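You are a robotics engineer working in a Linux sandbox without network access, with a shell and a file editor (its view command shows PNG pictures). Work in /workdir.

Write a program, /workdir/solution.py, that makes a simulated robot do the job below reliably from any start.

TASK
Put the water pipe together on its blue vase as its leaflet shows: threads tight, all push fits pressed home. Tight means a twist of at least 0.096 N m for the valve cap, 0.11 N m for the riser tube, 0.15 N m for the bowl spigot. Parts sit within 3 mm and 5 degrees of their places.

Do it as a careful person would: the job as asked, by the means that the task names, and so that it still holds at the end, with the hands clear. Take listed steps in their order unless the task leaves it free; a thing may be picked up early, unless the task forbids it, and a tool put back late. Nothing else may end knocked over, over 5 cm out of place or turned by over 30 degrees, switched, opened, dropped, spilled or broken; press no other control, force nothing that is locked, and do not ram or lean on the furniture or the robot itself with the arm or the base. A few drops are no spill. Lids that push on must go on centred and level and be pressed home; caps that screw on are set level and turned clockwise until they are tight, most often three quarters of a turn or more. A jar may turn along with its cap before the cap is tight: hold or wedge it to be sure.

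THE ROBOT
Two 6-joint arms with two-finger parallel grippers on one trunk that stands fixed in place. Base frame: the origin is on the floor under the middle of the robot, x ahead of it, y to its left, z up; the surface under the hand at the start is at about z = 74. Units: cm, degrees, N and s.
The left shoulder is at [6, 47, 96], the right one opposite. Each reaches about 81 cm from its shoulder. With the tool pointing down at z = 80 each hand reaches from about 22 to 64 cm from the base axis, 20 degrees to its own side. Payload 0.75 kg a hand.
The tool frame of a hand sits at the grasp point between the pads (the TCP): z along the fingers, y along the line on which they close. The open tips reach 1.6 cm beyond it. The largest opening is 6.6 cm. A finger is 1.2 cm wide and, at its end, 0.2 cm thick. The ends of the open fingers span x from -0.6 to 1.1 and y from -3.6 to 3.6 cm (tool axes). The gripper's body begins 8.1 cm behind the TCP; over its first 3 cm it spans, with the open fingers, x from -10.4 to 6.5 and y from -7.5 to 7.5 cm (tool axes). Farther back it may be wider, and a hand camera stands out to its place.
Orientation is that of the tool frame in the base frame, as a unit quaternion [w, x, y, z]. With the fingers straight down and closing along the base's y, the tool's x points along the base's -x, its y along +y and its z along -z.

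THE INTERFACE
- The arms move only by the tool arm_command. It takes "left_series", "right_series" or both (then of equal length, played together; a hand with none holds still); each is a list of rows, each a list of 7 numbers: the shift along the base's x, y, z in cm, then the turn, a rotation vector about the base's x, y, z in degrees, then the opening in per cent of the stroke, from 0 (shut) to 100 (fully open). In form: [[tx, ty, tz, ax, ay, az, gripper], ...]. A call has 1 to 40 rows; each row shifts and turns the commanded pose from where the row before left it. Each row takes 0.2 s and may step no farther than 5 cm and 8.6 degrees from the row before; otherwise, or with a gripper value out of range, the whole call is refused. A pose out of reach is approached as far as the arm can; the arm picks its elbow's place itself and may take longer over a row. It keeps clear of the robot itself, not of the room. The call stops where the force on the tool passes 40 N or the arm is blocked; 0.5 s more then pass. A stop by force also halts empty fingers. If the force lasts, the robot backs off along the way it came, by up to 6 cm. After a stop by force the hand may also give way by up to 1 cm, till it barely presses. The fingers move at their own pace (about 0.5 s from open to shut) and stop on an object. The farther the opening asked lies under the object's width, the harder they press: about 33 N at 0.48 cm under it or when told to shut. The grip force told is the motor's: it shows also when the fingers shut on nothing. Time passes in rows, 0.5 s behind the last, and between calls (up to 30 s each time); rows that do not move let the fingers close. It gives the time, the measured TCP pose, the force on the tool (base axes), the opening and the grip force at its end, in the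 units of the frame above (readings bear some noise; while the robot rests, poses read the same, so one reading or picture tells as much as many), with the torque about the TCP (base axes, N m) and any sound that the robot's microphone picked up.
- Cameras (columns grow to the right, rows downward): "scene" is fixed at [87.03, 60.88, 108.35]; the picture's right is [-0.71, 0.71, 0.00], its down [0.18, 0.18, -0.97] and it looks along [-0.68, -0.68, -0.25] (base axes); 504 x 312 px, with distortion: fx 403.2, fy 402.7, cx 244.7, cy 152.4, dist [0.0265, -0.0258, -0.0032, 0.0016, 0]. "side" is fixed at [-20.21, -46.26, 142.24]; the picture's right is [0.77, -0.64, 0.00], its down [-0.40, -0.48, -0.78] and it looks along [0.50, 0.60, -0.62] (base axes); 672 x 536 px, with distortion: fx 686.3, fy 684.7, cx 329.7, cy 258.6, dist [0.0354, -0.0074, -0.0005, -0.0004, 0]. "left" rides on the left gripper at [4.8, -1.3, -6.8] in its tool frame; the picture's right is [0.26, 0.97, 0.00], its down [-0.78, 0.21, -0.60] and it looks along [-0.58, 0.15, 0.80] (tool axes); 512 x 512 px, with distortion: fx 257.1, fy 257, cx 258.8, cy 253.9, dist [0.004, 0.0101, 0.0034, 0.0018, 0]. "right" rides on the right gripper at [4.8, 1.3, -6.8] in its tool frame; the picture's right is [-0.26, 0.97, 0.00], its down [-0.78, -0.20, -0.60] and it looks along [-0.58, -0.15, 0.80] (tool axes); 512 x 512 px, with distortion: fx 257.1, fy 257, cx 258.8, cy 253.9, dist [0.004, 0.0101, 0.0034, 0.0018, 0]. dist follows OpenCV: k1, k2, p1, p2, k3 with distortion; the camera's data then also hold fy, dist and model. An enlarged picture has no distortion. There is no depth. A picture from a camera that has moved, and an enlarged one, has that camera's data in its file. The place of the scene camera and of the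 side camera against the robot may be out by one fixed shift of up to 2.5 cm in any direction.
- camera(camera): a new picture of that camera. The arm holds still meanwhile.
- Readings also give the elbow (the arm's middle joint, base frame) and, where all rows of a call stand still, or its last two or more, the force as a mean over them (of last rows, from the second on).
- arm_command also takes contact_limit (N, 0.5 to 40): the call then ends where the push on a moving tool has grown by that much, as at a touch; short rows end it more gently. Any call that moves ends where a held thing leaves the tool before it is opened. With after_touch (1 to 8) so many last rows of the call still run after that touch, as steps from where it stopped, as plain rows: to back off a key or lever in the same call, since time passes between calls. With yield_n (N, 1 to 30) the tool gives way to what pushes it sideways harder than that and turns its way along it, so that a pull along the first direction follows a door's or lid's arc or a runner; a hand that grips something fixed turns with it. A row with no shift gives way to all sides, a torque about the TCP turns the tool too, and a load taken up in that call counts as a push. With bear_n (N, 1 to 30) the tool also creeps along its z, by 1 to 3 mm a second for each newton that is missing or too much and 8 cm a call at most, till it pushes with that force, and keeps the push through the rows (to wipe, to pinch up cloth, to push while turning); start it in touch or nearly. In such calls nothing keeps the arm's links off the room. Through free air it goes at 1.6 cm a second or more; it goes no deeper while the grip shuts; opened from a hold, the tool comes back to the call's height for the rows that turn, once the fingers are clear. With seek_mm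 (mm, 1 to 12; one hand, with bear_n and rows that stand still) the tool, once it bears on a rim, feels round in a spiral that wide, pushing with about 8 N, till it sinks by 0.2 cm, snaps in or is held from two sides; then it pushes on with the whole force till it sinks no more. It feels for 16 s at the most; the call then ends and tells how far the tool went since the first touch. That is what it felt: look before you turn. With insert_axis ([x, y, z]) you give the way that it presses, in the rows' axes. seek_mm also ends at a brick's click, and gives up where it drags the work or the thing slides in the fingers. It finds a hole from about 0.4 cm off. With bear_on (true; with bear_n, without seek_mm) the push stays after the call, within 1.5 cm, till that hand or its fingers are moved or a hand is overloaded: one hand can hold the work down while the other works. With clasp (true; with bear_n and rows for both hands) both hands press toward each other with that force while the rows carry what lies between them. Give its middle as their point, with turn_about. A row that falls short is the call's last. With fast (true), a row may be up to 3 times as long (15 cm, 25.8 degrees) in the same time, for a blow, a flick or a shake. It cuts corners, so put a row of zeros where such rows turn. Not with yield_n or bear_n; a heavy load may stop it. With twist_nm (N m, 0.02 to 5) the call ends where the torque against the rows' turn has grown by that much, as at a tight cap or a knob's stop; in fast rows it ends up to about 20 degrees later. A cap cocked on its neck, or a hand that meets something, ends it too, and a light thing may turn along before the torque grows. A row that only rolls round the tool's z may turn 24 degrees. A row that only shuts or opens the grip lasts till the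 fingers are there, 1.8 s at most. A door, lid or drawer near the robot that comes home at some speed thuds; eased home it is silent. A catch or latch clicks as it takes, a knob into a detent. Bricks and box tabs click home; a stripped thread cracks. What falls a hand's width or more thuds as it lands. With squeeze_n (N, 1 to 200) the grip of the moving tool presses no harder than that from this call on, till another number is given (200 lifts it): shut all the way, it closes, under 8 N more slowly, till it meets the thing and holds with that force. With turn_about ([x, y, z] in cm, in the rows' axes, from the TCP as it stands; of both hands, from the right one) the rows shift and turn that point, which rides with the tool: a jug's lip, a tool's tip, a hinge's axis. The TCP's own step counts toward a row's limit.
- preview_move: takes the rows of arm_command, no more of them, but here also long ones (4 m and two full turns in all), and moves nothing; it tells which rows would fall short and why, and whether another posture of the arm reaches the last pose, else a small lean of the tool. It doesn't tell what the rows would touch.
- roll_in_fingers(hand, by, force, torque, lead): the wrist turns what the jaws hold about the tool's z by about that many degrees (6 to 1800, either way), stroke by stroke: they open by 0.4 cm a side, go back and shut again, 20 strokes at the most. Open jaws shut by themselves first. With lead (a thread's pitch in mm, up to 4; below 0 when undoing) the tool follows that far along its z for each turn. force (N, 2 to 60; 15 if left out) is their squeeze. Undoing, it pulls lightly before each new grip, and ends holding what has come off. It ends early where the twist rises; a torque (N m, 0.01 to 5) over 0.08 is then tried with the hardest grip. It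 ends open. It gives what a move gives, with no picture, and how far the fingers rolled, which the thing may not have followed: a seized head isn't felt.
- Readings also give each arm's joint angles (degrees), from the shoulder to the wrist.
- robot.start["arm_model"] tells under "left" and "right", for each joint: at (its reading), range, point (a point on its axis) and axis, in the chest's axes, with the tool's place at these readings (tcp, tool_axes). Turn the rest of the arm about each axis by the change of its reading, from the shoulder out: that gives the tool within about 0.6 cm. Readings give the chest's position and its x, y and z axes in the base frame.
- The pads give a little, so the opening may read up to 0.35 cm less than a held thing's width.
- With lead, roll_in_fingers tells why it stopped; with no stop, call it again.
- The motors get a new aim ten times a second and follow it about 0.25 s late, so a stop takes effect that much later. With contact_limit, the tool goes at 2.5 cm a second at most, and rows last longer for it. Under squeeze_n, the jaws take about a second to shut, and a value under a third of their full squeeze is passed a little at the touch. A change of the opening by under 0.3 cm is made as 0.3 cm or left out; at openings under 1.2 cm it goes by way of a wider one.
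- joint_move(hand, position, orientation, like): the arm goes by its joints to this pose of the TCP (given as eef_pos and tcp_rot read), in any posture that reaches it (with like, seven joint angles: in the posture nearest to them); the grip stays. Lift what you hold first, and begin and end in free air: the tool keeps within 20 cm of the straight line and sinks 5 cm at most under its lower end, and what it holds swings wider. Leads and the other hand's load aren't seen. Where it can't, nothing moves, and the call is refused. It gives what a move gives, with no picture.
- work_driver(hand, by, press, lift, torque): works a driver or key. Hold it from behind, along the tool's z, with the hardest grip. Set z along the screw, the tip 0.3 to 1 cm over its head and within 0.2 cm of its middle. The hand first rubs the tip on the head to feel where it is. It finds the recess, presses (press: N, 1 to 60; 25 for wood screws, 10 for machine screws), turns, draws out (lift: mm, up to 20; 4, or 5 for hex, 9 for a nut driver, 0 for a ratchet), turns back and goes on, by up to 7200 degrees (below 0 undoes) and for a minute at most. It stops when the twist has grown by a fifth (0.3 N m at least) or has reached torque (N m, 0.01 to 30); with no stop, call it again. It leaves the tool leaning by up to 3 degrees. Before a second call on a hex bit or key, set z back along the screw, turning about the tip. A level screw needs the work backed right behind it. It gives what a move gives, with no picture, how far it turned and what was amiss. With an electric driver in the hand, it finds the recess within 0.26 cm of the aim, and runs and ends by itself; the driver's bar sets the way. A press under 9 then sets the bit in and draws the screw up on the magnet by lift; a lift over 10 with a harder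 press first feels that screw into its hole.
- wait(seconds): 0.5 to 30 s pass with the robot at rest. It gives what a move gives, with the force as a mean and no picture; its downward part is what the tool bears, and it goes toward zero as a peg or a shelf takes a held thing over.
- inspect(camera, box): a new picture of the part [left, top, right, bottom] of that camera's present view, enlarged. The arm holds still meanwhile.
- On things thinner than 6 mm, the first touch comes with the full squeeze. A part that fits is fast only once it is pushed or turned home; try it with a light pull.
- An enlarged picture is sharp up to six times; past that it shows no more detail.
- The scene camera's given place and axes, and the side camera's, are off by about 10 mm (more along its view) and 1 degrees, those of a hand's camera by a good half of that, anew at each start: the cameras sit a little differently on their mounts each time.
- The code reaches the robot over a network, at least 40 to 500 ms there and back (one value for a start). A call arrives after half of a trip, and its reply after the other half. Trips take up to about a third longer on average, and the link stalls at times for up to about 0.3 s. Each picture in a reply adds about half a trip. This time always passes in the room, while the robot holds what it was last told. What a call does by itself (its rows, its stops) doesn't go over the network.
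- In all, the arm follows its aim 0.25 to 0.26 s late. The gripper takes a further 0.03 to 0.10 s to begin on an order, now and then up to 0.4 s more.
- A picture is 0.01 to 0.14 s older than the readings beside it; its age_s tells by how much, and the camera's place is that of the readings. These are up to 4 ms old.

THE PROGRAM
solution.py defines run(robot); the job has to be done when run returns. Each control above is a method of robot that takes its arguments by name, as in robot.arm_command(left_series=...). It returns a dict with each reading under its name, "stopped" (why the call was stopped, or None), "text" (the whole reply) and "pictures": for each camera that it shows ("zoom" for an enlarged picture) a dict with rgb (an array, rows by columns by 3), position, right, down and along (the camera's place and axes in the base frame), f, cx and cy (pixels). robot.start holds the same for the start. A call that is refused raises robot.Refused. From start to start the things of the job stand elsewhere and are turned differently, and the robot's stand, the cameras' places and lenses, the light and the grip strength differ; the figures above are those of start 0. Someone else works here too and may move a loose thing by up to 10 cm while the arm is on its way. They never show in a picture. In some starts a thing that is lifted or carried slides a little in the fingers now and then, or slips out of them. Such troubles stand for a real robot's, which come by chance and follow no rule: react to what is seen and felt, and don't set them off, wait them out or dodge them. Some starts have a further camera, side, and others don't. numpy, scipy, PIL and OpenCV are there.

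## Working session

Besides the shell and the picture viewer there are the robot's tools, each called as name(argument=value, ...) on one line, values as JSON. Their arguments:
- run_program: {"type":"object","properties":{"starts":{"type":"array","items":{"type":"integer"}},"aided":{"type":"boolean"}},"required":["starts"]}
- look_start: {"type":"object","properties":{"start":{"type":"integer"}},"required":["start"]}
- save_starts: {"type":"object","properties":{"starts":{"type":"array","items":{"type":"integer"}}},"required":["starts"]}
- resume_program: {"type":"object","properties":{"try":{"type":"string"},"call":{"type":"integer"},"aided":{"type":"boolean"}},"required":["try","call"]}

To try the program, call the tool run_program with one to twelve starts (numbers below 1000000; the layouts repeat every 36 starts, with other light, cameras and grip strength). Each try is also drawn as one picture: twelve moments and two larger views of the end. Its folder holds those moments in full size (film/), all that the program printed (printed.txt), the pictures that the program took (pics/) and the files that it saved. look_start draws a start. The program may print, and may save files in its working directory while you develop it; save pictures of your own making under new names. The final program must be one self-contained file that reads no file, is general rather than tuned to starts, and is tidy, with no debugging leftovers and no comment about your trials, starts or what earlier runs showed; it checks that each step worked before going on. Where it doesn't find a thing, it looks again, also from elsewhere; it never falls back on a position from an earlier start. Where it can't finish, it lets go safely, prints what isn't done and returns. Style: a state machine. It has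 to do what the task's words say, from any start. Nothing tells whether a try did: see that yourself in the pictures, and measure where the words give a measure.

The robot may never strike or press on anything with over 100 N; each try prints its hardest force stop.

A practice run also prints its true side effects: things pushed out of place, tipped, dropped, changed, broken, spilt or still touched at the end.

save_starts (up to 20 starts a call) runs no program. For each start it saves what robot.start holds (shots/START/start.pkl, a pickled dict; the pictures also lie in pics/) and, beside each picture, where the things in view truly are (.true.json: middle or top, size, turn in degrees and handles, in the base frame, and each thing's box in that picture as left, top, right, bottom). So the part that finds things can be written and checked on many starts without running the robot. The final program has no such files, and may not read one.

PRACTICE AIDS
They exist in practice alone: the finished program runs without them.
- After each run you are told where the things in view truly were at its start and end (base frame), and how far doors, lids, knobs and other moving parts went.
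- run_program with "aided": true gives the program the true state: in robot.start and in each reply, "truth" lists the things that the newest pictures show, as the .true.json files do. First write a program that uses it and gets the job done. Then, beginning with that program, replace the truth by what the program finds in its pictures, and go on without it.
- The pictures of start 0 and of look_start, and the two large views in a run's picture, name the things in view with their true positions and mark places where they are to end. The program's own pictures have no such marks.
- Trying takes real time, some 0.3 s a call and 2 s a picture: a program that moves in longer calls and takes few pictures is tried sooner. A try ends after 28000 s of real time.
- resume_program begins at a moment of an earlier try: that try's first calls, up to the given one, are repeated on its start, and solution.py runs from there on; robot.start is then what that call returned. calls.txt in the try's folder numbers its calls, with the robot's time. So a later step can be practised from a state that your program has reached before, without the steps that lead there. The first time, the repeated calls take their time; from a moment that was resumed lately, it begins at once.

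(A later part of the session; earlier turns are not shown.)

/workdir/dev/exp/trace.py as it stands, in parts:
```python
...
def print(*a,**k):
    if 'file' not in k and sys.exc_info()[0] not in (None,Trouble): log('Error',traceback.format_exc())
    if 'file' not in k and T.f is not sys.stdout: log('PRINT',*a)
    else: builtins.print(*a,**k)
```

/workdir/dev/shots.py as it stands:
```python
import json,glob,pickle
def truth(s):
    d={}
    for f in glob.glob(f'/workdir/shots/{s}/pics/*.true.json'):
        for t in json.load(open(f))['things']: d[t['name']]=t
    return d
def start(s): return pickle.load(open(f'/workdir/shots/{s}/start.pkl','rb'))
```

run_program(starts=[212,213,214,215,216,217,218,219,220,221,222,223], aided=false)

```text
start 212: the program ran to its end; ended at 2914 s after 1340 calls; force stops 1, the hardest at 40 N; side effects: none; picture: runs/048_start212/film.png
truly, at the start (base frame, cm): water pipe vase middle [47.4, 3.0, 79.2], turned -46.0 degrees; valve ball middle [38.5, 20.5, 76.8], turned -90.0 degrees; brass collar middle [23.4, -17.1, 75.3], turned -71.0 degrees; green stem bead middle [29.6, -10.4, 75.5], turned 77.0 degrees; coal dish middle [51.0, -14.4, 74.8], turned 167.0 degrees; coal lid middle [30.9, -19.8, 75.6], turned 79.0 degrees; large white seal middle [32.5, -2.9, 75.2], turned -34.0 degrees; water pipe hub middle [46.5, 20.5, 80.3], turned -90.0 degrees; valve cap middle [38.5, 35.3, 75.0], turned -174.0 degrees; small black seal middle [30.4, 9.3, 74.9], turned -153.0 degrees; hose spigot middle [26.8, 26.3, 74.9], turned -9.0 degrees; riser tube middle [30.0, 20.0, 75.0], turned -75.0 degrees; bowl spigot middle [55.3, 17.7, 75.4], turned 59.0 degrees; orange bowl seal middle [23.4, 15.4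, 75.0], turned 78.0 degrees; clay pipe head middle [39.7, -23.7, 76.6], turned 89.0 degrees; oak cap rail middle [40.5, 39.9, 75.3], turned 0.0 degrees
truly, at the end (base frame, cm): water pipe vase middle [39.5, -10.3, 79.2], turned -141.0 degrees; valve ball middle [41.8, -13.6, 88.2], turned -94.0 degrees; brass collar middle [39.4, -10.3, 90.5], turned -106.0 degrees; green stem bead middle [39.4, -10.3, 93.3], turned -155.0 degrees; coal dish middle [39.5, -10.2, 95.6], turned 140.0 degrees; coal lid middle [39.4, -10.4, 103.4], turned 144.0 degrees; large white seal middle [39.5, -10.3, 84.2], turned -124.0 degrees; water pipe hub middle [39.5, -10.3, 83.0], turned 125.0 degrees; valve cap middle [41.8, -13.6, 88.6], turned 75.0 degrees; small black seal middle [37.1, -6.9, 88.9], turned -160.0 degrees; hose spigot middle [37.1, -6.9, 90.6], turned 111.0 degrees; riser tube middle [39.5, -10.3, 91.8], turned 89.0 degrees; bowl spigot middle [39.5, -10.3, 96.5], turned 57.0 degrees; orange bowl seal middle [39.5, -10.3, 97.4], turned 19.0 degrees; clay pipe head middle [39.4, -10.3, 99.8], turned 100.0 degrees; dome stud middle [27.9, 46.6, 76.8], turned -90.0 degrees
The valve cap took a twist of 0.21 N m.
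The riser took a twist of 0.24 N m.
In 'take': the bowl spigot was not seen where it should be.
The bowl spigot took a twist of 0.33 N m.
The water pipe is put together.

start 213: the program ran to its end; ended at 2688 s after 1263 calls; force stops 1, the hardest at 40 N; side effects: none; picture: runs/048_start213/film.png
truly, at the start (base frame, cm): water pipe vase middle [43.1, -4.9, 79.2], turned 90.0 degrees; valve ball middle [43.5, 15.5, 76.8], turned -90.0 degrees; brass collar middle [61.5, -4.3, 75.3], turned -60.0 degrees; green stem bead middle [29.7, -29.0, 75.5], turned -119.0 degrees; coal dish middle [55.7, -22.8, 74.8], turned 149.0 degrees; coal lid middle [54.1, -7.4, 75.6], turned -80.0 degrees; large white seal middle [34.5, 8.1, 75.2], turned -152.0 degrees; water pipe hub middle [55.2, 11.3, 76.6], turned 86.0 degrees; valve cap middle [51.8, 25.6, 75.0], turned 140.0 degrees; small black seal middle [38.1, 26.2, 74.9], turned 167.0 degrees; hose spigot middle [26.7, 27.8, 74.9], turned 163.0 degrees; riser tube middle [28.6, 18.0, 75.0], turned 80.0 degrees; bowl spigot middle [25.8, 8.3, 75.4], turned -19.0 degrees; orange bowl seal middle [41.6, -24.8, 75.0], turned -13.0 degrees; clay pipe head middle [29.2, -9.5, 76.6], turned -167.0 degrees; oak cap rail middle [45.5, 34.9, 75.3], turned 0.0 degrees
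truly, at the end (base frame, cm): water pipe vase middle [41.2, -10.5, 79.2], turned 131.0 degrees; valve ball middle [43.3, -14.0, 88.2], turned -138.0 degrees; brass collar middle [41.3, -10.5, 90.5], turned -31.0 degrees; green stem bead middle [41.3, -10.5, 93.3], turned -67.0 degrees; coal dish middle [41.2, -10.5, 95.6], turned -160.0 degrees; coal lid middle [41.2, -10.6, 103.4], turned -134.0 degrees; large white seal middle [41.2, -10.5, 84.1], turned -133.0 degrees; water pipe hub middle [41.2, -10.5, 83.0], turned 120.0 degrees; valve cap middle [43.3, -14.0, 88.6], turned 87.0 degrees; small black seal middle [39.2, -6.9, 88.9], turned 67.0 degrees; hose spigot middle [39.2, -6.9, 90.6], turned 135.0 degrees; riser tube middle [41.2, -10.5, 91.8], turned 35.0 degrees; bowl spigot middle [41.2, -10.5, 96.5], turned -105.0 degrees; orange bowl seal middle [41.2, -10.5, 97.4], turned -8.0 degrees; clay pipe head middle [41.2, -10.5, 99.8], turned -14.0 degrees; dome stud middle [28.1, 45.4, 76.8], turned -90.0 degrees
In 'take': the hub slipped out of the left hand.
The valve cap took a twist of 0.25 N m.
The riser took a twist of 0.49 N m.
The bowl spigot took a twist of 0.28 N m.
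In 'press': the right hand met something on its way.
The water pipe is put together.

start 214: the program ran to its end; ended at 2746 s after 1430 calls; force stops 0; side effects: none; picture: runs/048_start214/film.png
truly, at the start (base frame, cm): water pipe vase middle [48.9, -17.5, 79.2], turned -17.0 degrees; valve ball middle [43.5, 5.5, 76.8], turned -90.0 degrees; brass collar middle [36.9, -1.9, 75.3], turned -124.0 degrees; green stem bead middle [32.0, -18.8, 75.5], turned 172.0 degrees; coal dish middle [53.4, -33.5, 74.8], turned -6.0 degrees; coal lid middle [32.3, -26.7, 75.6], turned -17.0 degrees; large white seal middle [27.5, 14.1, 75.2], turned -78.0 degrees; water pipe hub middle [55.2, 16.2, 76.6], turned 176.0 degrees; valve cap middle [50.8, -4.2, 75.0], turned 67.0 degrees; small black seal middle [61.6, -8.5, 74.9], turned -138.0 degrees; hose spigot middle [29.7, 3.4, 74.9], turned 89.0 degrees; riser tube middle [37.6, 13.6, 75.3], turned -122.0 degrees; bowl spigot middle [51.8, 0.8, 75.4], turned 75.0 degrees; orange bowl seal middle [24.9, -6.6, 75.0], turned 71.0 degrees; clay pipe head middle [36.5, -36.3, 76.6], turned 44.0 degrees; dome stud middle [28.1, 31.6, 76.8], turned -90.0 degrees
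truly, at the end (base frame, cm): water pipe vase middle [41.4, -13.6, 79.2], turned -124.0 degrees; valve ball middle [43.6, -17.1, 88.2], turned -127.0 degrees; brass collar middle [41.5, -13.5, 90.5], turned 13.0 degrees; green stem bead middle [41.4, -13.6, 93.3], turned -157.0 degrees; coal dish middle [41.4, -13.6, 95.6], turned 68.0 degrees; coal lid middle [41.4, -13.5, 103.4], turned 50.0 degrees; large white seal middle [41.4, -13.6, 84.2], turned 152.0 degrees; water pipe hub middle [41.4, -13.6, 83.0], turned 122.0 degrees; valve cap middle [43.6, -17.1, 88.6], turned 52.0 degrees; small black seal middle [39.3, -10.1, 88.9], turned -129.0 degrees; hose spigot middle [39.3, -10.1, 90.6], turned 173.0 degrees; riser tube middle [41.4, -13.6, 91.8], turned 22.0 degrees; bowl spigot middle [41.4, -13.6, 96.5], turned 153.0 degrees; orange bowl seal middle [41.4, -13.6, 97.4], turned -17.0 degrees; clay pipe head middle [41.4, -13.6, 99.8], turned 123.0 degrees; dome stud middle [28.1, 43.0, 76.8], turned -90.0 degrees
The valve cap took a twist of 0.20 N m.
In 'fit': the hose spigot slipped out of the left hand.
The riser took a twist of 0.28 N m.
The bowl spigot took a twist of 0.47 N m.
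In 'take': the orange seal was not seen where it should be.
The water pipe is put together.

start 215: the program ran to its end; ended at 3002 s after 1275 calls; force stops 0; side effects: none; picture: runs/048_start215/film.png
truly, at the start (base frame, cm): water pipe vase middle [51.9, -4.7, 79.2], turned -18.0 degrees; valve ball middle [43.5, 15.5, 76.8], turned -90.0 degrees; brass collar middle [25.6, 0.2, 75.3], turned -137.0 degrees; green stem bead middle [35.5, 9.6, 75.5], turned -172.0 degrees; coal dish middle [60.5, -23.7, 74.8], turned 157.0 degrees; coal lid middle [38.9, -20.5, 75.6], turned -163.0 degrees; large white seal middle [60.3, 7.6, 75.2], turned -90.0 degrees; water pipe hub middle [54.8, 19.8, 76.6], turned 68.0 degrees; valve cap middle [53.9, 6.5, 75.0], turned -131.0 degrees; small black seal middle [32.8, 25.3, 74.9], turned 129.0 degrees; hose spigot middle [42.4, 27.2, 74.9], turned 4.0 degrees; riser tube middle [37.1, -6.1, 75.0], turned 145.0 degrees; bowl spigot middle [32.9, 17.5, 75.4], turned 6.0 degrees; orange bowl seal middle [28.2, 9.9, 75.0], turned 12.0 degrees; clay pipe head middle [28.5, -10.1, 76.6], turned 105.0 degrees; dome stud middle [32.9, 41.6, 76.8], turned -90.0 degrees
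truly, at the end (base frame, cm): water pipe vase middle [40.5, -13.3, 79.2], turned 27.0 degrees; valve ball middle [41.9, -17.2, 88.2], turned -156.0 degrees; brass collar middle [40.5, -13.3, 90.5], turned 109.0 degrees; green stem bead middle [40.5, -13.3, 93.3], turned -168.0 degrees; coal dish middle [40.6, -13.3, 95.6], turned -160.0 degrees; coal lid middle [40.6, -13.4, 103.4], turned 137.0 degrees; large white seal middle [40.5, -13.3, 84.1], turned -51.0 degrees; water pipe hub middle [40.5, -13.3, 83.0], turned 111.0 degrees; valve cap middle [42.0, -17.2, 88.6], turned -40.0 degrees; small black seal middle [39.0, -9.5, 88.9], turned 6.0 degrees; hose spigot middle [39.0, -9.5, 90.6], turned 163.0 degrees; riser tube middle [40.5, -13.3, 91.8], turned -81.0 degrees; bowl spigot middle [40.5, -13.3, 96.5], turned 3.0 degrees; orange bowl seal middle [40.5, -13.3, 97.4], turned -40.0 degrees; clay pipe head middle [40.5, -13.4, 99.9], turned -100.0 degrees; dome stud middle [28.1, 41.6, 76.8], turned -90.0 degrees
In 'take': the valve cap was not seen where it should be.
The valve cap took a twist of 0.29 N m.
The riser took a twist of 0.31 N m.
The bowl spigot took a twist of 0.40 N m.
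The water pipe is put together.

start 216: the program ran to its end; ended at 2652 s after 1335 calls; force stops 0; side effects: none; picture: runs/048_start216/film.png
truly, at the start (base frame, cm): water pipe vase middle [49.4, 4.5, 79.2], turned 179.0 degrees; valve ball middle [38.5, 20.5, 76.8], turned -90.0 degrees; brass collar middle [50.8, 15.8, 75.3], turned -3.0 degrees; green stem bead middle [22.6, -15.4, 75.5], turned 27.0 degrees; coal dish middle [48.0, -20.4, 74.8], turned -86.0 degrees; coal lid middle [27.4, -26.0, 75.6], turned 111.0 degrees; large white seal middle [23.0, 21.6, 75.2], turned 116.0 degrees; water pipe hub middle [34.6, 3.4, 76.6], turned 83.0 degrees; valve cap middle [25.0, 13.7, 75.0], turned 55.0 degrees; small black seal middle [53.9, 22.9, 74.9], turned -12.0 degrees; hose spigot middle [26.8, 2.8, 74.9], turned 164.0 degrees; riser tube middle [46.7, 30.1, 75.0], turned 163.0 degrees; bowl spigot middle [35.3, -6.7, 75.4], turned -5.0 degrees; orange bowl seal middle [28.2, -7.3, 75.0], turned 17.0 degrees; clay pipe head middle [30.3, -16.6, 76.6], turned -99.0 degrees; oak cap rail middle [40.5, 39.9, 75.3], turned 0.0 degrees
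truly, at the end (base frame, cm): water pipe vase middle [35.6, -16.8, 79.2], turned 35.0 degrees; valve ball middle [36.7, -20.8, 88.2], turned 133.0 degrees; brass collar middle [35.6, -16.8, 90.5], turned -145.0 degrees; green stem bead middle [35.6, -16.8, 93.3], turned -79.0 degrees; coal dish middle [35.6, -16.8, 95.6], turned 36.0 degrees; coal lid middle [35.6, -16.9, 103.4], turned 9.0 degrees; large white seal middle [35.6, -16.8, 84.2], turned -72.0 degrees; water pipe hub middle [35.6, -16.8, 83.0], turned 104.0 degrees; valve cap middle [36.7, -20.8, 88.6], turned -98.0 degrees; small black seal middle [34.6, -12.8, 88.9], turned 11.0 degrees; hose spigot middle [34.6, -12.8, 90.6], turned 101.0 degrees; riser tube middle [35.6, -16.8, 91.8], turned 15.0 degrees; bowl spigot middle [35.6, -16.8, 96.5], turned 56.0 degrees; orange bowl seal middle [35.6, -16.8, 97.4], turned -110.0 degrees; clay pipe head middle [35.6, -16.8, 99.8], turned 137.0 degrees; dome stud middle [27.9, 46.6, 76.8], turned -90.0 degrees
The valve cap took a twist of 0.17 N m.
The riser took a twist of 0.23 N m.
The bowl spigot took a twist of 0.39 N m.
The water pipe is put together.

start 217: the program ran to its end; ended at 2534 s after 1259 calls; force stops 0; side effects: none; picture: runs/048_start217/film.png
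truly, at the start (base frame, cm): water pipe vase middle [60.0, -4.6, 79.2], turned -42.0 degrees; valve ball middle [48.5, 15.5, 76.8], turned -90.0 degrees; brass collar middle [44.0, -2.5, 75.3], turned 93.0 degrees; green stem bead middle [37.3, -13.7, 75.5], turned -63.0 degrees; coal dish middle [61.8, -21.9, 74.8], turned -95.0 degrees; coal lid middle [45.6, -10.8, 75.6], turned -133.0 degrees; large white seal middle [36.4, 22.5, 75.2], turned -1.0 degrees; water pipe hub middle [61.5, 13.9, 76.6], turned 130.0 degrees; valve cap middle [28.4, 4.0, 75.0], turned 179.0 degrees; small black seal middle [61.3, 29.1, 74.9], turned 103.0 degrees; hose spigot middle [34.7, -5.6, 74.9], turned 56.0 degrees; riser tube middle [36.3, 12.0, 75.0], turned -69.0 degrees; bowl spigot middle [44.0, 8.1, 75.4], turned -174.0 degrees; orange bowl seal middle [29.4, -14.9, 75.0], turned -141.0 degrees; clay pipe head middle [37.5, -24.7, 76.6], turned -81.0 degrees; dome stud middle [33.1, 41.6, 76.8], turned -90.0 degrees
truly, at the end (base frame, cm): water pipe vase middle [36.0, 12.4, 79.2], turned -128.0 degrees; valve ball middle [37.3, 16.2, 88.2], turned -77.0 degrees; brass collar middle [36.0, 12.3, 90.5], turned 159.0 degrees; green stem bead middle [36.0, 12.3, 93.3], turned -73.0 degrees; coal dish middle [36.0, 12.3, 95.6], turned -73.0 degrees; coal lid middle [36.0, 12.4, 103.4], turned -98.0 degrees; large white seal middle [36.0, 12.4, 84.2], turned -172.0 degrees; water pipe hub middle [36.0, 12.4, 83.0], turned -108.0 degrees; valve cap middle [37.3, 16.3, 88.6], turned 147.0 degrees; small black seal middle [34.7, 8.5, 88.9], turned 113.0 degrees; hose spigot middle [34.7, 8.5, 90.6], turned -129.0 degrees; riser tube middle [36.0, 12.4, 91.8], turned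 162.0 degrees; bowl spigot middle [36.0, 12.4, 96.5], turned 142.0 degrees; orange bowl seal middle [36.0, 12.4, 97.4], turned 110.0 degrees; clay pipe head middle [36.0, 12.4, 99.8], turned -55.0 degrees; dome stud middle [33.1, 41.6, 76.8], turned -90.0 degrees
The valve cap took a twist of 0.22 N m.
The riser took a twist of 0.21 N m.
In 'take': the dish was not seen where it should be.
The bowl spigot took a twist of 0.40 N m.
The water pipe is put together.

start 218: the program ran to its end; ended at 3015 s after 1439 calls; force stops 1, the hardest at 40 N; side effects: none; picture: runs/048_start218/film.png
truly, at the start (base frame, cm): water pipe vase middle [41.9, 17.0, 79.2], turned -88.0 degrees; valve ball middle [43.5, 35.5, 76.8], turned -90.0 degrees; brass collar middle [40.5, 3.6, 75.3], turned 40.0 degrees; green stem bead middle [40.3, -4.6, 75.5], turned 65.0 degrees; coal dish middle [56.8, -2.5, 74.8], turned 167.0 degrees; coal lid middle [28.2, 4.3, 75.6], turned -64.0 degrees; large white seal middle [32.1, 33.8, 75.2], turned -135.0 degrees; water pipe hub middle [55.9, 27.2, 76.6], turned -4.0 degrees; valve cap middle [39.5, 37.3, 75.0], turned -4.0 degrees; small black seal middle [57.0, 34.0, 74.9], turned -1.0 degrees; hose spigot middle [25.6, -3.4, 74.9], turned -114.0 degrees; riser tube middle [26.6, 14.6, 75.0], turned 90.0 degrees; bowl spigot middle [32.1, 26.5, 75.4], turned -6.0 degrees; orange bowl seal middle [25.5, 20.5, 75.0], turned -13.0 degrees; clay pipe head middle [55.1, 14.1, 76.6], turned 130.0 degrees; dome stud middle [32.9, 61.6, 76.8], turned -90.0 degrees
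truly, at the end (base frame, cm): water pipe vase middle [45.4, 13.0, 79.2], turned -156.0 degrees; valve ball middle [47.6, 16.5, 88.2], turned -81.0 degrees; brass collar middle [45.5, 13.0, 90.5], turned -63.0 degrees; green stem bead middle [45.5, 13.1, 93.3], turned 23.0 degrees; coal dish middle [45.5, 13.1, 95.6], turned -38.0 degrees; coal lid middle [45.1, 13.3, 103.5], turned 5.0 degrees; large white seal middle [45.4, 13.1, 84.1], turned -82.0 degrees; water pipe hub middle [45.4, 13.1, 83.0], turned -124.0 degrees; valve cap middle [47.7, 16.5, 88.6], turned -74.0 degrees; small black seal middle [43.2, 9.6, 88.9], turned 162.0 degrees; hose spigot middle [43.2, 9.6, 90.6], turned -42.0 degrees; riser tube middle [45.4, 13.1, 91.8], turned 79.0 degrees; bowl spigot middle [45.4, 13.1, 96.5], turned 42.0 degrees; orange bowl seal middle [45.4, 13.1, 97.4], turned 128.0 degrees; clay pipe head middle [45.3, 13.2, 99.9], turned 139.0 degrees; dome stud middle [28.1, 61.6, 76.8], turned -90.0 degrees
In 'fit': the pipe was not seen where it should be.
The valve cap took a twist of 0.38 N m.
The riser took a twist of 0.27 N m.
The bowl spigot took a twist of 0.31 N m.
In 'confirm': the head was not seen to sit in its place.
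In 'confirm': the head was not seen to sit in its place.
In 'confirm': the head was not seen to sit in its place.
In 'confirm': the head was not seen to sit in its place.
In 'confirm': the head was not seen to sit in its place.
The water pipe is put together.

start 219: the program ran to its end; ended at 2424 s after 1294 calls; force stops 0; side effects: none; picture: runs/048_start219/film.png
truly, at the start (base frame, cm): water pipe vase middle [49.0, -22.2, 79.2], turned -85.0 degrees; valve ball middle [48.5, 0.5, 76.8], turned -90.0 degrees; brass collar middle [33.8, -32.4, 75.3], turned 166.0 degrees; green stem bead middle [66.3, -18.2, 75.5], turned 12.0 degrees; coal dish middle [61.1, -38.5, 74.8], turned -59.0 degrees; coal lid middle [35.6, -24.5, 75.6], turned -172.0 degrees; large white seal middle [41.9, -2.1, 75.2], turned -93.0 degrees; water pipe hub middle [35.7, 11.6, 76.6], turned -138.0 degrees; valve cap middle [59.7, -20.6, 75.0], turned 174.0 degrees; small black seal middle [31.6, -4.7, 74.9], turned 83.0 degrees; hose spigot middle [42.9, -10.9, 74.9], turned 71.0 degrees; riser tube middle [65.1, -2.6, 75.0], turned 95.0 degrees; bowl spigot middle [58.4, 7.9, 75.4], turned 144.0 degrees; orange bowl seal middle [35.4, -41.6, 75.0], turned -179.0 degrees; clay pipe head middle [46.4, -36.0, 76.6], turned 165.0 degrees; dome stud middle [33.1, 26.6, 76.8], turned -90.0 degrees
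truly, at the end (base frame, cm): water pipe vase middle [48.2, -23.5, 79.2], turned 177.0 degrees; valve ball middle [50.2, -27.2, 88.2], turned -122.0 degrees; brass collar middle [48.2, -23.6, 90.5], turned 108.0 degrees; green stem bead middle [48.3, -23.5, 93.3], turned 23.0 degrees; coal dish middle [48.2, -23.5, 95.6], turned 56.0 degrees; coal lid middle [48.2, -23.5, 103.4], turned -93.0 degrees; large white seal middle [48.2, -23.5, 84.1], turned -170.0 degrees; water pipe hub middle [48.2, -23.5, 83.0], turned 118.0 degrees; valve cap middle [50.2, -27.2, 88.6], turned 149.0 degrees; small black seal middle [46.3, -19.9, 88.9], turned 81.0 degrees; hose spigot middle [46.3, -19.9, 90.6], turned -155.0 degrees; riser tube middle [48.2, -23.5, 91.8], turned 42.0 degrees; bowl spigot middle [48.2, -23.5, 96.5], turned 30.0 degrees; orange bowl seal middle [48.2, -23.5, 97.4], turned 104.0 degrees; clay pipe head middle [48.2, -23.5, 99.8], turned 114.0 degrees; dome stud middle [33.1, 38.0, 76.8], turned -90.0 degrees
The valve cap took a twist of 0.29 N m.
The riser took a twist of 0.24 N m.
The bowl spigot took a twist of 0.42 N m.
The water pipe is put together.

start 220: the program ran to its end; ended at 2980 s after 1241 calls; force stops 0; side effects: none; picture: runs/048_start220/film.png
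truly, at the start (base frame, cm): water pipe vase middle [50.0, -3.3, 79.2], turned 92.0 degrees; valve ball middle [43.5, 15.5, 76.8], turned -90.0 degrees; brass collar middle [35.3, -2.1, 75.3], turned 170.0 degrees; green stem bead middle [27.8, -14.2, 75.5], turned 63.0 degrees; coal dish middle [53.2, -18.2, 74.8], turned -79.0 degrees; coal lid middle [39.5, -18.2, 75.6], turned 166.0 degrees; large white seal middle [32.1, 8.3, 75.2], turned -100.0 degrees; water pipe hub middle [39.3, 23.6, 76.6], turned -172.0 degrees; valve cap middle [28.3, 20.2, 75.0], turned 156.0 degrees; small black seal middle [35.9, -9.5, 74.9], turned -125.0 degrees; hose spigot middle [50.7, 9.1, 74.9], turned 18.0 degrees; riser tube middle [59.3, 5.6, 75.0], turned 142.0 degrees; bowl spigot middle [61.8, -5.3, 75.4], turned 65.0 degrees; orange bowl seal middle [45.7, -29.5, 75.0], turned -173.0 degrees; clay pipe head middle [37.2, -28.3, 76.6], turned 158.0 degrees; oak cap rail middle [45.5, 34.9, 75.3], turned 0.0 degrees
truly, at the end (base frame, cm): water pipe vase middle [32.7, 11.6, 79.2], turned 20.0 degrees; valve ball middle [33.6, 15.6, 88.2], turned -3.0 degrees; brass collar middle [32.7, 11.5, 90.5], turned 93.0 degrees; green stem bead middle [32.7, 11.6, 93.3], turned 96.0 degrees; coal dish middle [32.7, 11.6, 95.6], turned -71.0 degrees; coal lid middle [32.6, 11.6, 103.4], turned -170.0 degrees; large white seal middle [32.7, 11.6, 84.2], turned 132.0 degrees; water pipe hub middle [32.7, 11.6, 83.0], turned -103.0 degrees; valve cap middle [33.6, 15.6, 88.6], turned -66.0 degrees; small black seal middle [31.7, 7.6, 88.9], turned -52.0 degrees; hose spigot middle [31.7, 7.6, 90.6], turned -35.0 degrees; riser tube middle [32.7, 11.6, 91.8], turned 141.0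 degrees; bowl spigot middle [32.7, 11.6, 96.5], turned 123.0 degrees; orange bowl seal middle [32.7, 11.6, 97.4], turned -29.0 degrees; clay pipe head middle [32.6, 11.6, 99.8], turned -61.0 degrees; dome stud middle [28.1, 45.4, 76.8], turned -90.0 degrees
The valve cap took a twist of 0.21 N m.
The riser took a twist of 0.20 N m.
In 'fit': the right hand met something on its way.
The bowl spigot took a twist of 0.24 N m.
The water pipe is put together.

start 221: the program ran to its end; ended at 2940 s after 1432 calls; force stops 0; side effects: none; picture: runs/048_start221/film.png
truly, at the start (base frame, cm): water pipe vase middle [55.0, -3.5, 79.2], turned -65.0 degrees; valve ball middle [43.5, 15.5, 76.8], turned -90.0 degrees; brass collar middle [30.7, -9.1, 75.3], turned -87.0 degrees; green stem bead middle [36.5, 11.7, 75.5], turned 110.0 degrees; coal dish middle [57.9, -20.3, 74.8], turned 168.0 degrees; coal lid middle [33.9, -26.5, 75.6], turned -124.0 degrees; large white seal middle [41.8, -7.7, 75.2], turned 112.0 degrees; water pipe hub middle [57.3, 23.5, 76.6], turned -118.0 degrees; valve cap middle [57.7, 10.2, 75.0], turned 65.0 degrees; small black seal middle [51.2, 9.2, 74.9], turned -5.0 degrees; hose spigot middle [34.2, 21.3, 74.9], turned 70.0 degrees; riser tube middle [38.5, 27.8, 75.0], turned -100.0 degrees; bowl spigot middle [46.1, -16.7, 75.4], turned -173.0 degrees; orange bowl seal middle [37.8, 0.5, 75.0], turned 0.0 degrees; clay pipe head middle [32.2, -17.5, 76.6], turned 74.0 degrees; oak cap rail middle [45.5, 34.9, 75.3], turned 0.0 degrees
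truly, at the end (base frame, cm): water pipe vase middle [44.2, -19.9, 79.2], turned -85.0 degrees; valve ball middle [46.0, -23.6, 88.2], turned -45.0 degrees; brass collar middle [44.2, -19.9, 90.5], turned 83.0 degrees; green stem bead middle [44.2, -19.9, 93.3], turned 98.0 degrees; coal dish middle [44.2, -19.9, 95.6], turned 167.0 degrees; coal lid middle [44.1, -19.9, 103.4], turned -126.0 degrees; large white seal middle [44.2, -19.9, 84.2], turned 142.0 degrees; water pipe hub middle [44.2, -19.9, 83.0], turned 118.0 degrees; valve cap middle [46.1, -23.6, 88.6], turned 106.0 degrees; small black seal middle [42.3, -16.3, 88.9], turned -71.0 degrees; hose spigot middle [42.3, -16.3, 90.6], turned 99.0 degrees; riser tube middle [44.2, -19.9, 91.8], turned -1.0 degrees; bowl spigot middle [44.2, -19.9, 96.5], turned -57.0 degrees; orange bowl seal middle [44.2, -19.9, 97.4], turned -8.0 degrees; clay pipe head middle [44.2, -19.9, 99.8], turned 119.0 degrees; dome stud middle [28.1, 41.6, 76.8], turned -90.0 degrees
In 'take': the valve cap was not seen where it should be.
The valve cap took a twist of 0.18 N m.
The riser took a twist of 0.20 N m.
The bowl spigot took a twist of 0.51 N m.
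The water pipe is put together.

start 222: the program ran to its end; ended at 2753 s after 1505 calls; force stops 0; side effects: none; picture: runs/048_start222/film.png
truly, at the start (base frame, cm): water pipe vase middle [40.8, -13.7, 79.2], turned -88.0 degrees; valve ball middle [38.5, 5.5, 76.8], turned -90.0 degrees; brass collar middle [57.4, -13.8, 75.3], turned 17.0 degrees; green stem bead middle [35.8, -40.1, 75.5], turned -179.0 degrees; coal dish middle [53.2, -31.2, 74.8], turned 87.0 degrees; coal lid middle [39.1, -26.6, 75.6], turned -111.0 degrees; large white seal middle [48.1, -2.7, 75.2], turned 95.0 degrees; water pipe hub middle [50.0, 9.4, 76.6], turned 72.0 degrees; valve cap middle [55.7, -4.0, 75.0], turned -15.0 degrees; small black seal middle [53.1, 19.0, 74.9], turned -11.0 degrees; hose spigot middle [24.7, -38.2, 74.9], turned -95.0 degrees; riser tube middle [22.6, -17.3, 75.0], turned 115.0 degrees; bowl spigot middle [27.5, 15.9, 75.4], turned -9.0 degrees; orange bowl seal middle [42.4, -35.4, 75.0], turned -72.0 degrees; clay pipe head middle [26.9, -29.3, 76.6], turned -14.0 degrees; oak cap rail middle [40.5, 24.9, 75.3], turned 0.0 degrees
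truly, at the end (base frame, cm): water pipe vase middle [40.9, -14.3, 79.2], turned 0.0 degrees; valve ball middle [42.5, -18.0, 88.2], turned 167.0 degrees; brass collar middle [40.9, -14.3, 90.5], turned 30.0 degrees; green stem bead middle [41.0, -14.3, 93.3], turned 170.0 degrees; coal dish middle [40.9, -14.3, 95.6], turned 105.0 degrees; coal lid middle [41.0, -14.3, 103.4], turned -150.0 degrees; large white seal middle [40.9, -14.3, 84.1], turned -119.0 degrees; water pipe hub middle [40.9, -14.3, 83.0], turned 113.0 degrees; valve cap middle [42.5, -18.1, 88.6], turned 112.0 degrees; small black seal middle [39.4, -10.5, 88.9], turned -91.0 degrees; hose spigot middle [39.4, -10.5, 90.6], turned -116.0 degrees; riser tube middle [40.9, -14.3, 91.8], turned 41.0 degrees; bowl spigot middle [40.9, -14.3, 96.5], turned -63.0 degrees; orange bowl seal middle [40.9, -14.3, 97.4], turned -114.0 degrees; clay pipe head middle [40.9, -14.3, 99.8], turned -81.0 degrees; dome stud middle [27.9, 35.4, 76.8], turned -90.0 degrees
In 'fit': the valve cap slipped out of the right hand.
In 'fit': the valve cap did not go in.
In 'fit': the valve cap did not go in.
The valve cap took a twist of 0.17 N m.
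The riser took a twist of 0.25 N m.
In 'take': the collar was not seen where it should be.
In 'take': the collar slipped out of the right hand.
The bowl spigot took a twist of 0.28 N m.
The water pipe is put together.

start 223: the program ran to its end; ended at 2620 s after 1333 calls; force stops 0; side effects: none; picture: runs/048_start223/film.png
truly, at the start (base frame, cm): water pipe vase middle [43.3, 1.8, 79.2], turned -97.0 degrees; valve ball middle [38.5, 20.5, 76.8], turned -90.0 degrees; brass collar middle [31.5, 15.9, 75.3], turned 53.0 degrees; green stem bead middle [34.3, -15.9, 75.5], turned 135.0 degrees; coal dish middle [48.9, -20.6, 74.8], turned -50.0 degrees; coal lid middle [23.2, 19.7, 75.6], turned 152.0 degrees; large white seal middle [23.1, -1.6, 75.2], turned -145.0 degrees; water pipe hub middle [50.4, 25.0, 76.6], turned 75.0 degrees; valve cap middle [54.3, 14.6, 75.0], turned 159.0 degrees; small black seal middle [31.8, -4.9, 74.9], turned -171.0 degrees; hose spigot middle [31.2, 22.5, 74.9], turned -119.0 degrees; riser tube middle [36.7, 33.3, 75.0], turned 122.0 degrees; bowl spigot middle [55.8, -3.8, 75.4], turned -82.0 degrees; orange bowl seal middle [21.6, -23.5, 75.0], turned -134.0 degrees; clay pipe head middle [26.1, -12.4, 76.6], turned -84.0 degrees
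truly, at the end (base frame, cm): water pipe vase middle [39.3, -12.4, 79.2], turned -54.0 degrees; valve ball middle [41.3, -16.0, 88.2], turned -102.0 degrees; brass collar middle [39.3, -12.3, 90.5], turned 53.0 degrees; green stem bead middle [39.3, -12.3, 93.3], turned 164.0 degrees; coal dish middle [39.3, -12.4, 95.6], turned 32.0 degrees; coal lid middle [39.2, -12.4, 103.4], turned -101.0 degrees; large white seal middle [39.3, -12.4, 84.1], turned -146.0 degrees; water pipe hub middle [39.3, -12.4, 83.0], turned 120.0 degrees; valve cap middle [41.3, -15.9, 88.6], turned 40.0 degrees; small black seal middle [37.3, -8.8, 88.9], turned -16.0 degrees; hose spigot middle [37.3, -8.8, 90.6], turned 133.0 degrees; riser tube middle [39.3, -12.4, 91.8], turned 7.0 degrees; bowl spigot middle [39.3, -12.4, 96.5], turned -90.0 degrees; orange bowl seal middle [39.3, -12.4, 97.4], turned 102.0 degrees; clay pipe head middle [39.3, -12.4, 99.8], turned 16.0 degrees; dome stud middle [27.9, 46.6, 76.8], turned -90.0 degrees
In 'fit': the valve cap did not go in.
The valve cap took a twist of 0.25 N m.
The riser took a twist of 0.33 N m.
The bowl spigot took a twist of 0.25 N m.
The water pipe is put together.
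```

```bash
cd /workdir/dev; cp ../solution.py /tmp/solution_048.py; ls ../runs/048_start218 ../runs/048_start218/film; cat seq.py; cat big.py; cat wh.py; python3 - <<'EOF'
from PIL import Image
im=Image.open('/workdir/runs/048_start218/film.png'); print(im.size)
EOF
```

```text
../runs/048_start218:
calls.txt
film
film.png
pics
printed.txt
solution.py

../runs/048_start218/film:
00_0s.png
01_50s.png
02_126s.png
03_252s.png
04_413s.png
05_656s.png
06_1005s.png
07_1248s.png
08_1537s.png
09_1900s.png
10_2467s.png
11_3015s.png
"""seq.py run lo hi: whole pictures of a call range with the camera's place -> /tmp/t.png"""
import sys,json,numpy as np,cv2
from settle import pics
d=f'/workdir/runs/{sys.argv[1]}/'; lo,hi=map(int,sys.argv[2:4]); n=int(sys.argv[4]) if len(sys.argv)>4 else 18
calls,P=pics(d); L=[(k,f) for k,f in P.items() if lo<=k<=hi]; L=[L[i] for i in np.unique(np.linspace(0,len(L)-1,min(len(L),n)).round().astype(int))]; ims=[]
for k,f in L:
    c=json.load(open(f)); im=cv2.resize(cv2.imread(f[:-4]+'png'),(200,200),interpolation=cv2.INTER_AREA)[::-1,::-1].copy()
    cv2.putText(im,f"{k} "+' '.join(f'{v:.0f}' for v in c['position']),(2,12),0,.42,(0,255,255),1); ims.append(im)
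    if len(sys.argv)>5: print(k,np.round(c['position'],1),np.round(c['along'],2),np.round(c['down'],2))
ims+=[np.zeros_like(ims[0])]*(-len(ims)%6); cv2.imwrite('/tmp/t.png',np.vstack([np.hstack(ims[i:i+6]) for i in range(0,len(ims),6)]))
"""big.py run calls...: pictures at 400 px -> /tmp/t.png"""
import sys,json,numpy as np,cv2
from settle import pics
calls,P=pics(f'/workdir/runs/{sys.argv[1]}/'); ims=[]
for k in map(int,sys.argv[2:]):
    f=P[k]; c=json.load(open(f)); im=cv2.resize(cv2.imread(f[:-4]+'png'),(400,400),interpolation=cv2.INTER_AREA)[::-1,::-1].copy()
    cv2.putText(im,f"{k}",(2,14),0,.5,(0,255,255),1); ims.append(im); print(k,np.round(c['position'],1),np.round(c['along'],2),np.round(c['down'],2),round(c['f']))
ims+=[np.zeros_like(ims[0])]*(-len(ims)%3); cv2.imwrite('/tmp/t.png',np.vstack([np.hstack(ims[i:i+3]) for i in range(0,len(ims),3)]))
"""wh.py run x y z lo hi [radius]: crops of the pictures that show a point -> /tmp/t.png"""
import sys,json,numpy as np,cv2
from settle import pics
d=f'/workdir/runs/{sys.argv[1]}/'; p=np.array(sys.argv[2:5],float); lo,hi=map(int,sys.argv[5:7]); r=float(sys.argv[7]) if len(sys.argv)>7 else 6
calls,P=pics(d); ims=[]
for n,f in P.items():
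    if not lo<=n<=hi: continue
    c=json.load(open(f)); v=p-c['position']; z=v@c['along']
    if z<2: continue
    u,w=c['cx']+c['f']*(v@c['right'])/z,c['cy']+c['f']*(v@c['down'])/z; im=cv2.imread(f[:-4]+'png')
    if not(0<u<im.shape[1] and 0<w<im.shape[0]): continue
    k=100/(c['f']*r/z); o=cv2.warpAffine(im,np.array([[-k,0,100+k*u],[0,-k,100+k*w]]),(200,200),flags=cv2.INTER_CUBIC)
    cv2.putText(o,f"{n} {f.split('/')[-1][:4]} d{np.linalg.norm(v):.0f}",(2,12),0,.42,(0,255,255),1); ims.append(o)
print(len(ims)); ims=[ims[i] for i in np.unique(np.linspace(0,len(ims)-1,min(len(ims),18)).round().astype(int))]
ims+=[np.zeros_like(ims[0])]*(-len(ims)%6); cv2.imwrite('/tmp/t.png',np.vstack([np.hstack(ims[i:i+6]) for i in range(0,len(ims),6)]))
(1280, 1000)
```

View /workdir/runs/048_start218/film.png

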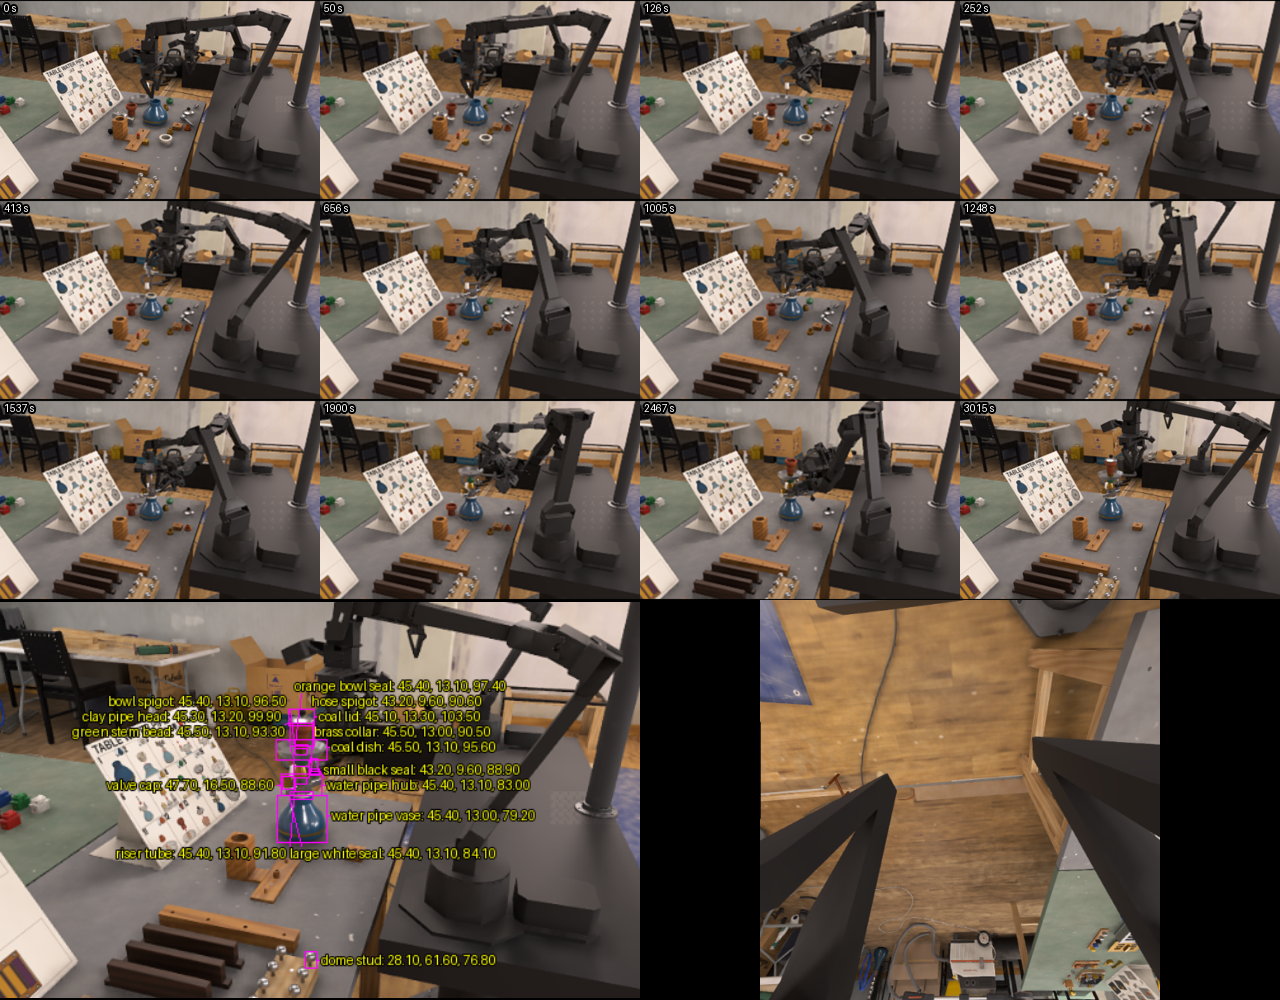

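```bash
cd /workdir/dev; awk '$2>2330' ../runs/048_start218/calls.txt | awk '{printf "%s:%d%s ", $1,$2,substr($4,1,1)}' | cut -c1-3800; python3 wh.py 048_start218 45.4 13.1 99.3 1215 1330 5
```

```text
1142:2336a 1143:2336i 1144:2339a 1145:2339i 1146:2341a 1147:2342a 1148:2344a 1149:2345a 1150:2346i 1151:2357a 1152:2357i 1153:2362a 1154:2362i 1155:2364i 1156:2367a 1157:2372a 1158:2372i 1159:2375i 1160:2377a 1161:2377i 1162:2378i 1163:2381a 1164:2382a 1165:2384a 1166:2386a 1167:2387a 1168:2388i 1169:2390a 1170:2390i 1171:2392a 1172:2394a 1173:2394i 1174:2404a 1175:2404i 1176:2407a 1177:2409a 1178:2410a 1179:2412a 1180:2413a 1181:2415a 1182:2416a 1183:2418a 1184:2419a 1185:2420a 1186:2423a 1187:2426a 1188:2430a 1189:2430i 1190:2432i 1191:2434a 1192:2436a 1193:2438a 1194:2439a 1195:2441a 1196:2442a 1197:2444a 1198:2445a 1199:2447a 1200:2448a 1201:2449a 1202:2451a 1203:2453a 1204:2456a 1205:2467a 1206:2468a 1207:2468i 1208:2470i 1209:2472a 1210:2474a 1211:2476a 1212:2477a 1213:2479a 1214:2480a 1215:2482a 1216:2484a 1217:2485a 1218:2487a 1219:2488a 1220:2490a 1221:2494a 1222:2496a 1223:2497i 1224:2499i 1225:2504a 1226:2504i 1227:2507i 1228:2511a 1229:2517a 1230:2518i 1231:2519i 1232:2528a 1233:2528i 1234:2529i 1235:2534a 1236:2534i 1237:2536i 1238:2548a 1239:2548i 1240:2557a 1241:2558a 1242:2564a 1243:2564i 1244:2567a 1245:2570a 1246:2571a 1247:2572a 1248:2574a 1249:2575a 1250:2577a 1251:2578a 1252:2579a 1253:2581a 1254:2584a 1255:2586a 1256:2597a 1257:2598a 1258:2599i 1259:2600i 1260:2602a 1261:2604a 1262:2606a 1263:2607a 1264:2609a 1265:2610a 1266:2612a 1267:2613a 1268:2615a 1269:2616a 1270:2618a 1271:2620a 1272:2621a 1273:2625a 1274:2627a 1275:2628i 1276:2628i 1277:2636a 1278:2636i 1279:2637i 1280:2641a 1281:2646a 1282:2647i 1283:2648i 1284:2655a 1285:2656i 1286:2657i 1287:2662a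 1288:2662i 1289:2663i 1290:2675a 1291:2675i 1292:2682a 1293:2682i 1294:2685a 1295:2686a 1296:2688a 1297:2690a 1298:2692a 1299:2693a 1300:2694a 1301:2696a 1302:2697a 1303:2699a 1304:2700a 1305:2701a 1306:2704a 1307:2707a 1308:2707i 1309:2709i 1310:2717a 1311:2718i 1312:2719i 1313:2727a 1314:2727i 1315:2730i 1316:2736a 1317:2736i 1318:2737i 1319:2741a 1320:2742i 1321:2743i 1322:2754a 1323:2755i 1324:2760a 1325:2760i 1326:2763a 1327:2764a 1328:2766a 1329:2768a 1330:2769a 1331:2771a 1332:2772a 1333:2774a 1334:2775a 1335:2776a 1336:2779a 1337:2782a 1338:2782i 1339:2784i 1340:2793a 1341:2793i 1342:2794i 1343:2802a 1344:2802i 1345:2805i 1346:2811a 1347:2811i 1348:2812i 1349:2817a 1350:2817i 1351:2818i 1352:2829a 1353:2829i 1354:2834a 1355:2835i 1356:2838a 1357:2839a 1358:2841a 1359:2843a 1360:2844a 1361:2846a 1362:2847a 1363:2849a 1364:2850a 1365:2851a 1366:2853a 1367:2854a 1368:2857a 1369:2859a 1370:2859i 1371:2861i 1372:2869a 1373:2869i 1374:2871i 1375:2878a 1376:2878i 1377:2881i 1378:2887a 1379:2887i 1380:2888i 1381:2893a 1382:2893i 1383:2894i 1384:2906a 1385:2906i 1386:2911a 1387:2911i 1388:2914a 1389:2916a 1390:2917a 1391:2919a 1392:2921a 1393:2922a 1394:2924a 1395:2925a 1396:2926a 1397:2928a 1398:2929a 1399:2930a 1400:2933a 1401:2936a 1402:2936i 1403:2938i 1404:2947a 1405:2947i 1406:2950a 1407:2950i 1408:2952a 1409:2953a 1410:2955a 1411:2956a 1412:2958a 1413:2958i 1414:2967a 1415:2968i 1416:2973a 1417:2973i 1418:2974i 1419:2977a 1420:2978a 1421:2982a 1422:2982i 1423:2983i 1424:2985a 1425:2986i 1426:2987i 1427:2989a 1428:2991a 1429:2991i 1430:2992a 1431:2993i 1432:2994a 1433:2997a 1434:2997i 1435:2997i 1436:2998i 1437:3005a 1438:3014a 1439:3015a 
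32
```

View /tmp/t.png

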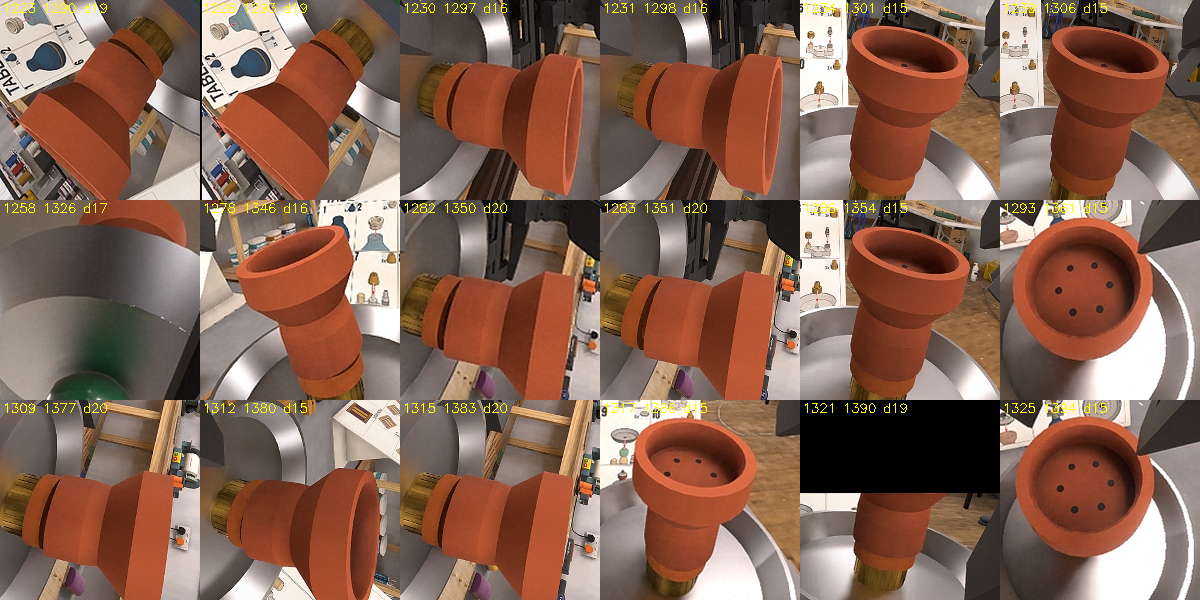

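```bash
cd /workdir/dev; cat dry36.py; cat from.sh; ls exp; tail -25 exp/$(ls -t exp | grep -v "trace\|pyc" | head -1); sed -n 120,140p exp/trace.py
```

```text
"""Dry runs seeded from the truth: dry36.py starts..."""
import dry,io,contextlib as cl
from dry import *
from shots import truth,start
class RB:
    Refused=KeyError
    def __init__(s,st): s.start=st
def seed(s):
    j=Job(RB(start(s%36))); Tt=truth(s%36); rng=np.random.default_rng(s); b=np.array(Tt['valve ball']['centre'])*[1,1,0]+74*EZ
    k=s>35
    for a in j.arms:
        a.tool.base.local=a.tool.base.local.shifted(k*rng.normal(0,[.9,.9,.2])); a.tool.errors[0]=k*rng.normal(0,.7*Tool.OFFSET); a.tool.correct(np.zeros(18))
    def put(n,p):
      p=p.shifted(k*rng.normal(0,[.1,.1,.04])*(3 if n in FIXTURES else 1)); j.things[n].put(p,variances(.1,1)); j.things[n].trust=1; j.things[n].sightings=[EZ]
    put('rack',Pose(p=b)); put('block',Pose(p=b+[-13.5,-14.5,0])); put('leaflet',Pose(p=b+[31.5,-18,0]))
    for n,t in sorted(Tt.items(),key=lambda x:x[0] in('riser tube','bowl spigot')):
        if n not in NAME: continue
        n=NAME[n]; tree=j.space(j.arms[0]).tree; c=[]
        for _ in range(12):
            h={'hub':t['yaw']-90,'hose spigot':t['yaw']}.get(n,rng.uniform(0,360))
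            R=rot(EZ*h)@rot(EY*t['tilt'])@rot(EZ*(100 if n=='hub' else 0)); p=Pose(R,t['centre']-R@SHAPES[n].middle)
            c.append((min(tree.query(cloud(n,p))[0].min(),1),p))
        put(n,max(c,key=first)[1])
    j.floor=TABLE; j.chart.fence(np.vstack([cloud(t.name,t.pose) for t in j.loose()+[j.things["vase"]]])); return j
def fa(s,t): t.trust=1
Crew.find_again=fa
if __name__=='__main__':
  for s in map(int,sys.argv[1:]):
    j=dry.JJ=seed(s); o=io.StringIO(); t0=time.process_time()
    with cl.redirect_stdout(o): T.f=o; traced(j,j.arrange)
    L=o.getvalue().split('\n'); open(f'/tmp/dry_{s}.txt','w').write(o.getvalue())
    er=[l.split('ERRAND ')[1] for l in L if 'ERRAND' in l]; big=[' '.join(re.match(r'\w+ ([a-z ]+) (\d+)',e).groups()) for e in er if float(re.search(r'\d+\.\d+',e)[0])>14]
    builtins.print(s,f'{time.process_time()-t0:.0f}s',j.things['vase'].pose.p[:2].round(),'down',sum('STATE set_down' in l for l in L),'tug',sum('STATE tug' in l for l in L),'offer',sum('STATE offer' in l for l in L),big,collections.Counter(l[:70] for l in L if l.startswith(("In '","Not")) or 'Error' in l).most_common(),flush=True)
#!/bin/bash
# from.sh [run/ck_file [state]]: traced job from a checkpoint (or from the start)
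cd /workdir/dev
if [ -z "$1" ]; then A=None; else A="'$1'"; fi
if [ -z "$2" ]; then echo "def run(robot): traced(*begin(robot,$A))" > exp/go.py
else echo "def run(robot): j,_=begin(robot,$A); traced(j,j.$2)" > exp/go.py; fi; ./mk.sh go
common.py
e1.py
e2.py
e3.py
e4.py
e5.py
e6.py
e7.py
fine.py
go.py
photos.py
photos2.py
pop.py
pop2.py
pop3.py
s1.py
survey.py
trace.py
vase.py
def run(robot): traced(*begin(robot,None))
import builtins
def print(*a,**k):
    if 'file' not in k and sys.exc_info()[0] not in (None,Trouble): log('Error',traceback.format_exc())
    if 'file' not in k and T.f is not sys.stdout: log('PRINT',*a)
    else: builtins.print(*a,**k)
```

save_starts(starts=[218])

```text
shots/218: start.pkl, pics/000_scene.true.json, pics/000_right.true.json, pics/000_left.true.json, pics/000_side.true.json
```

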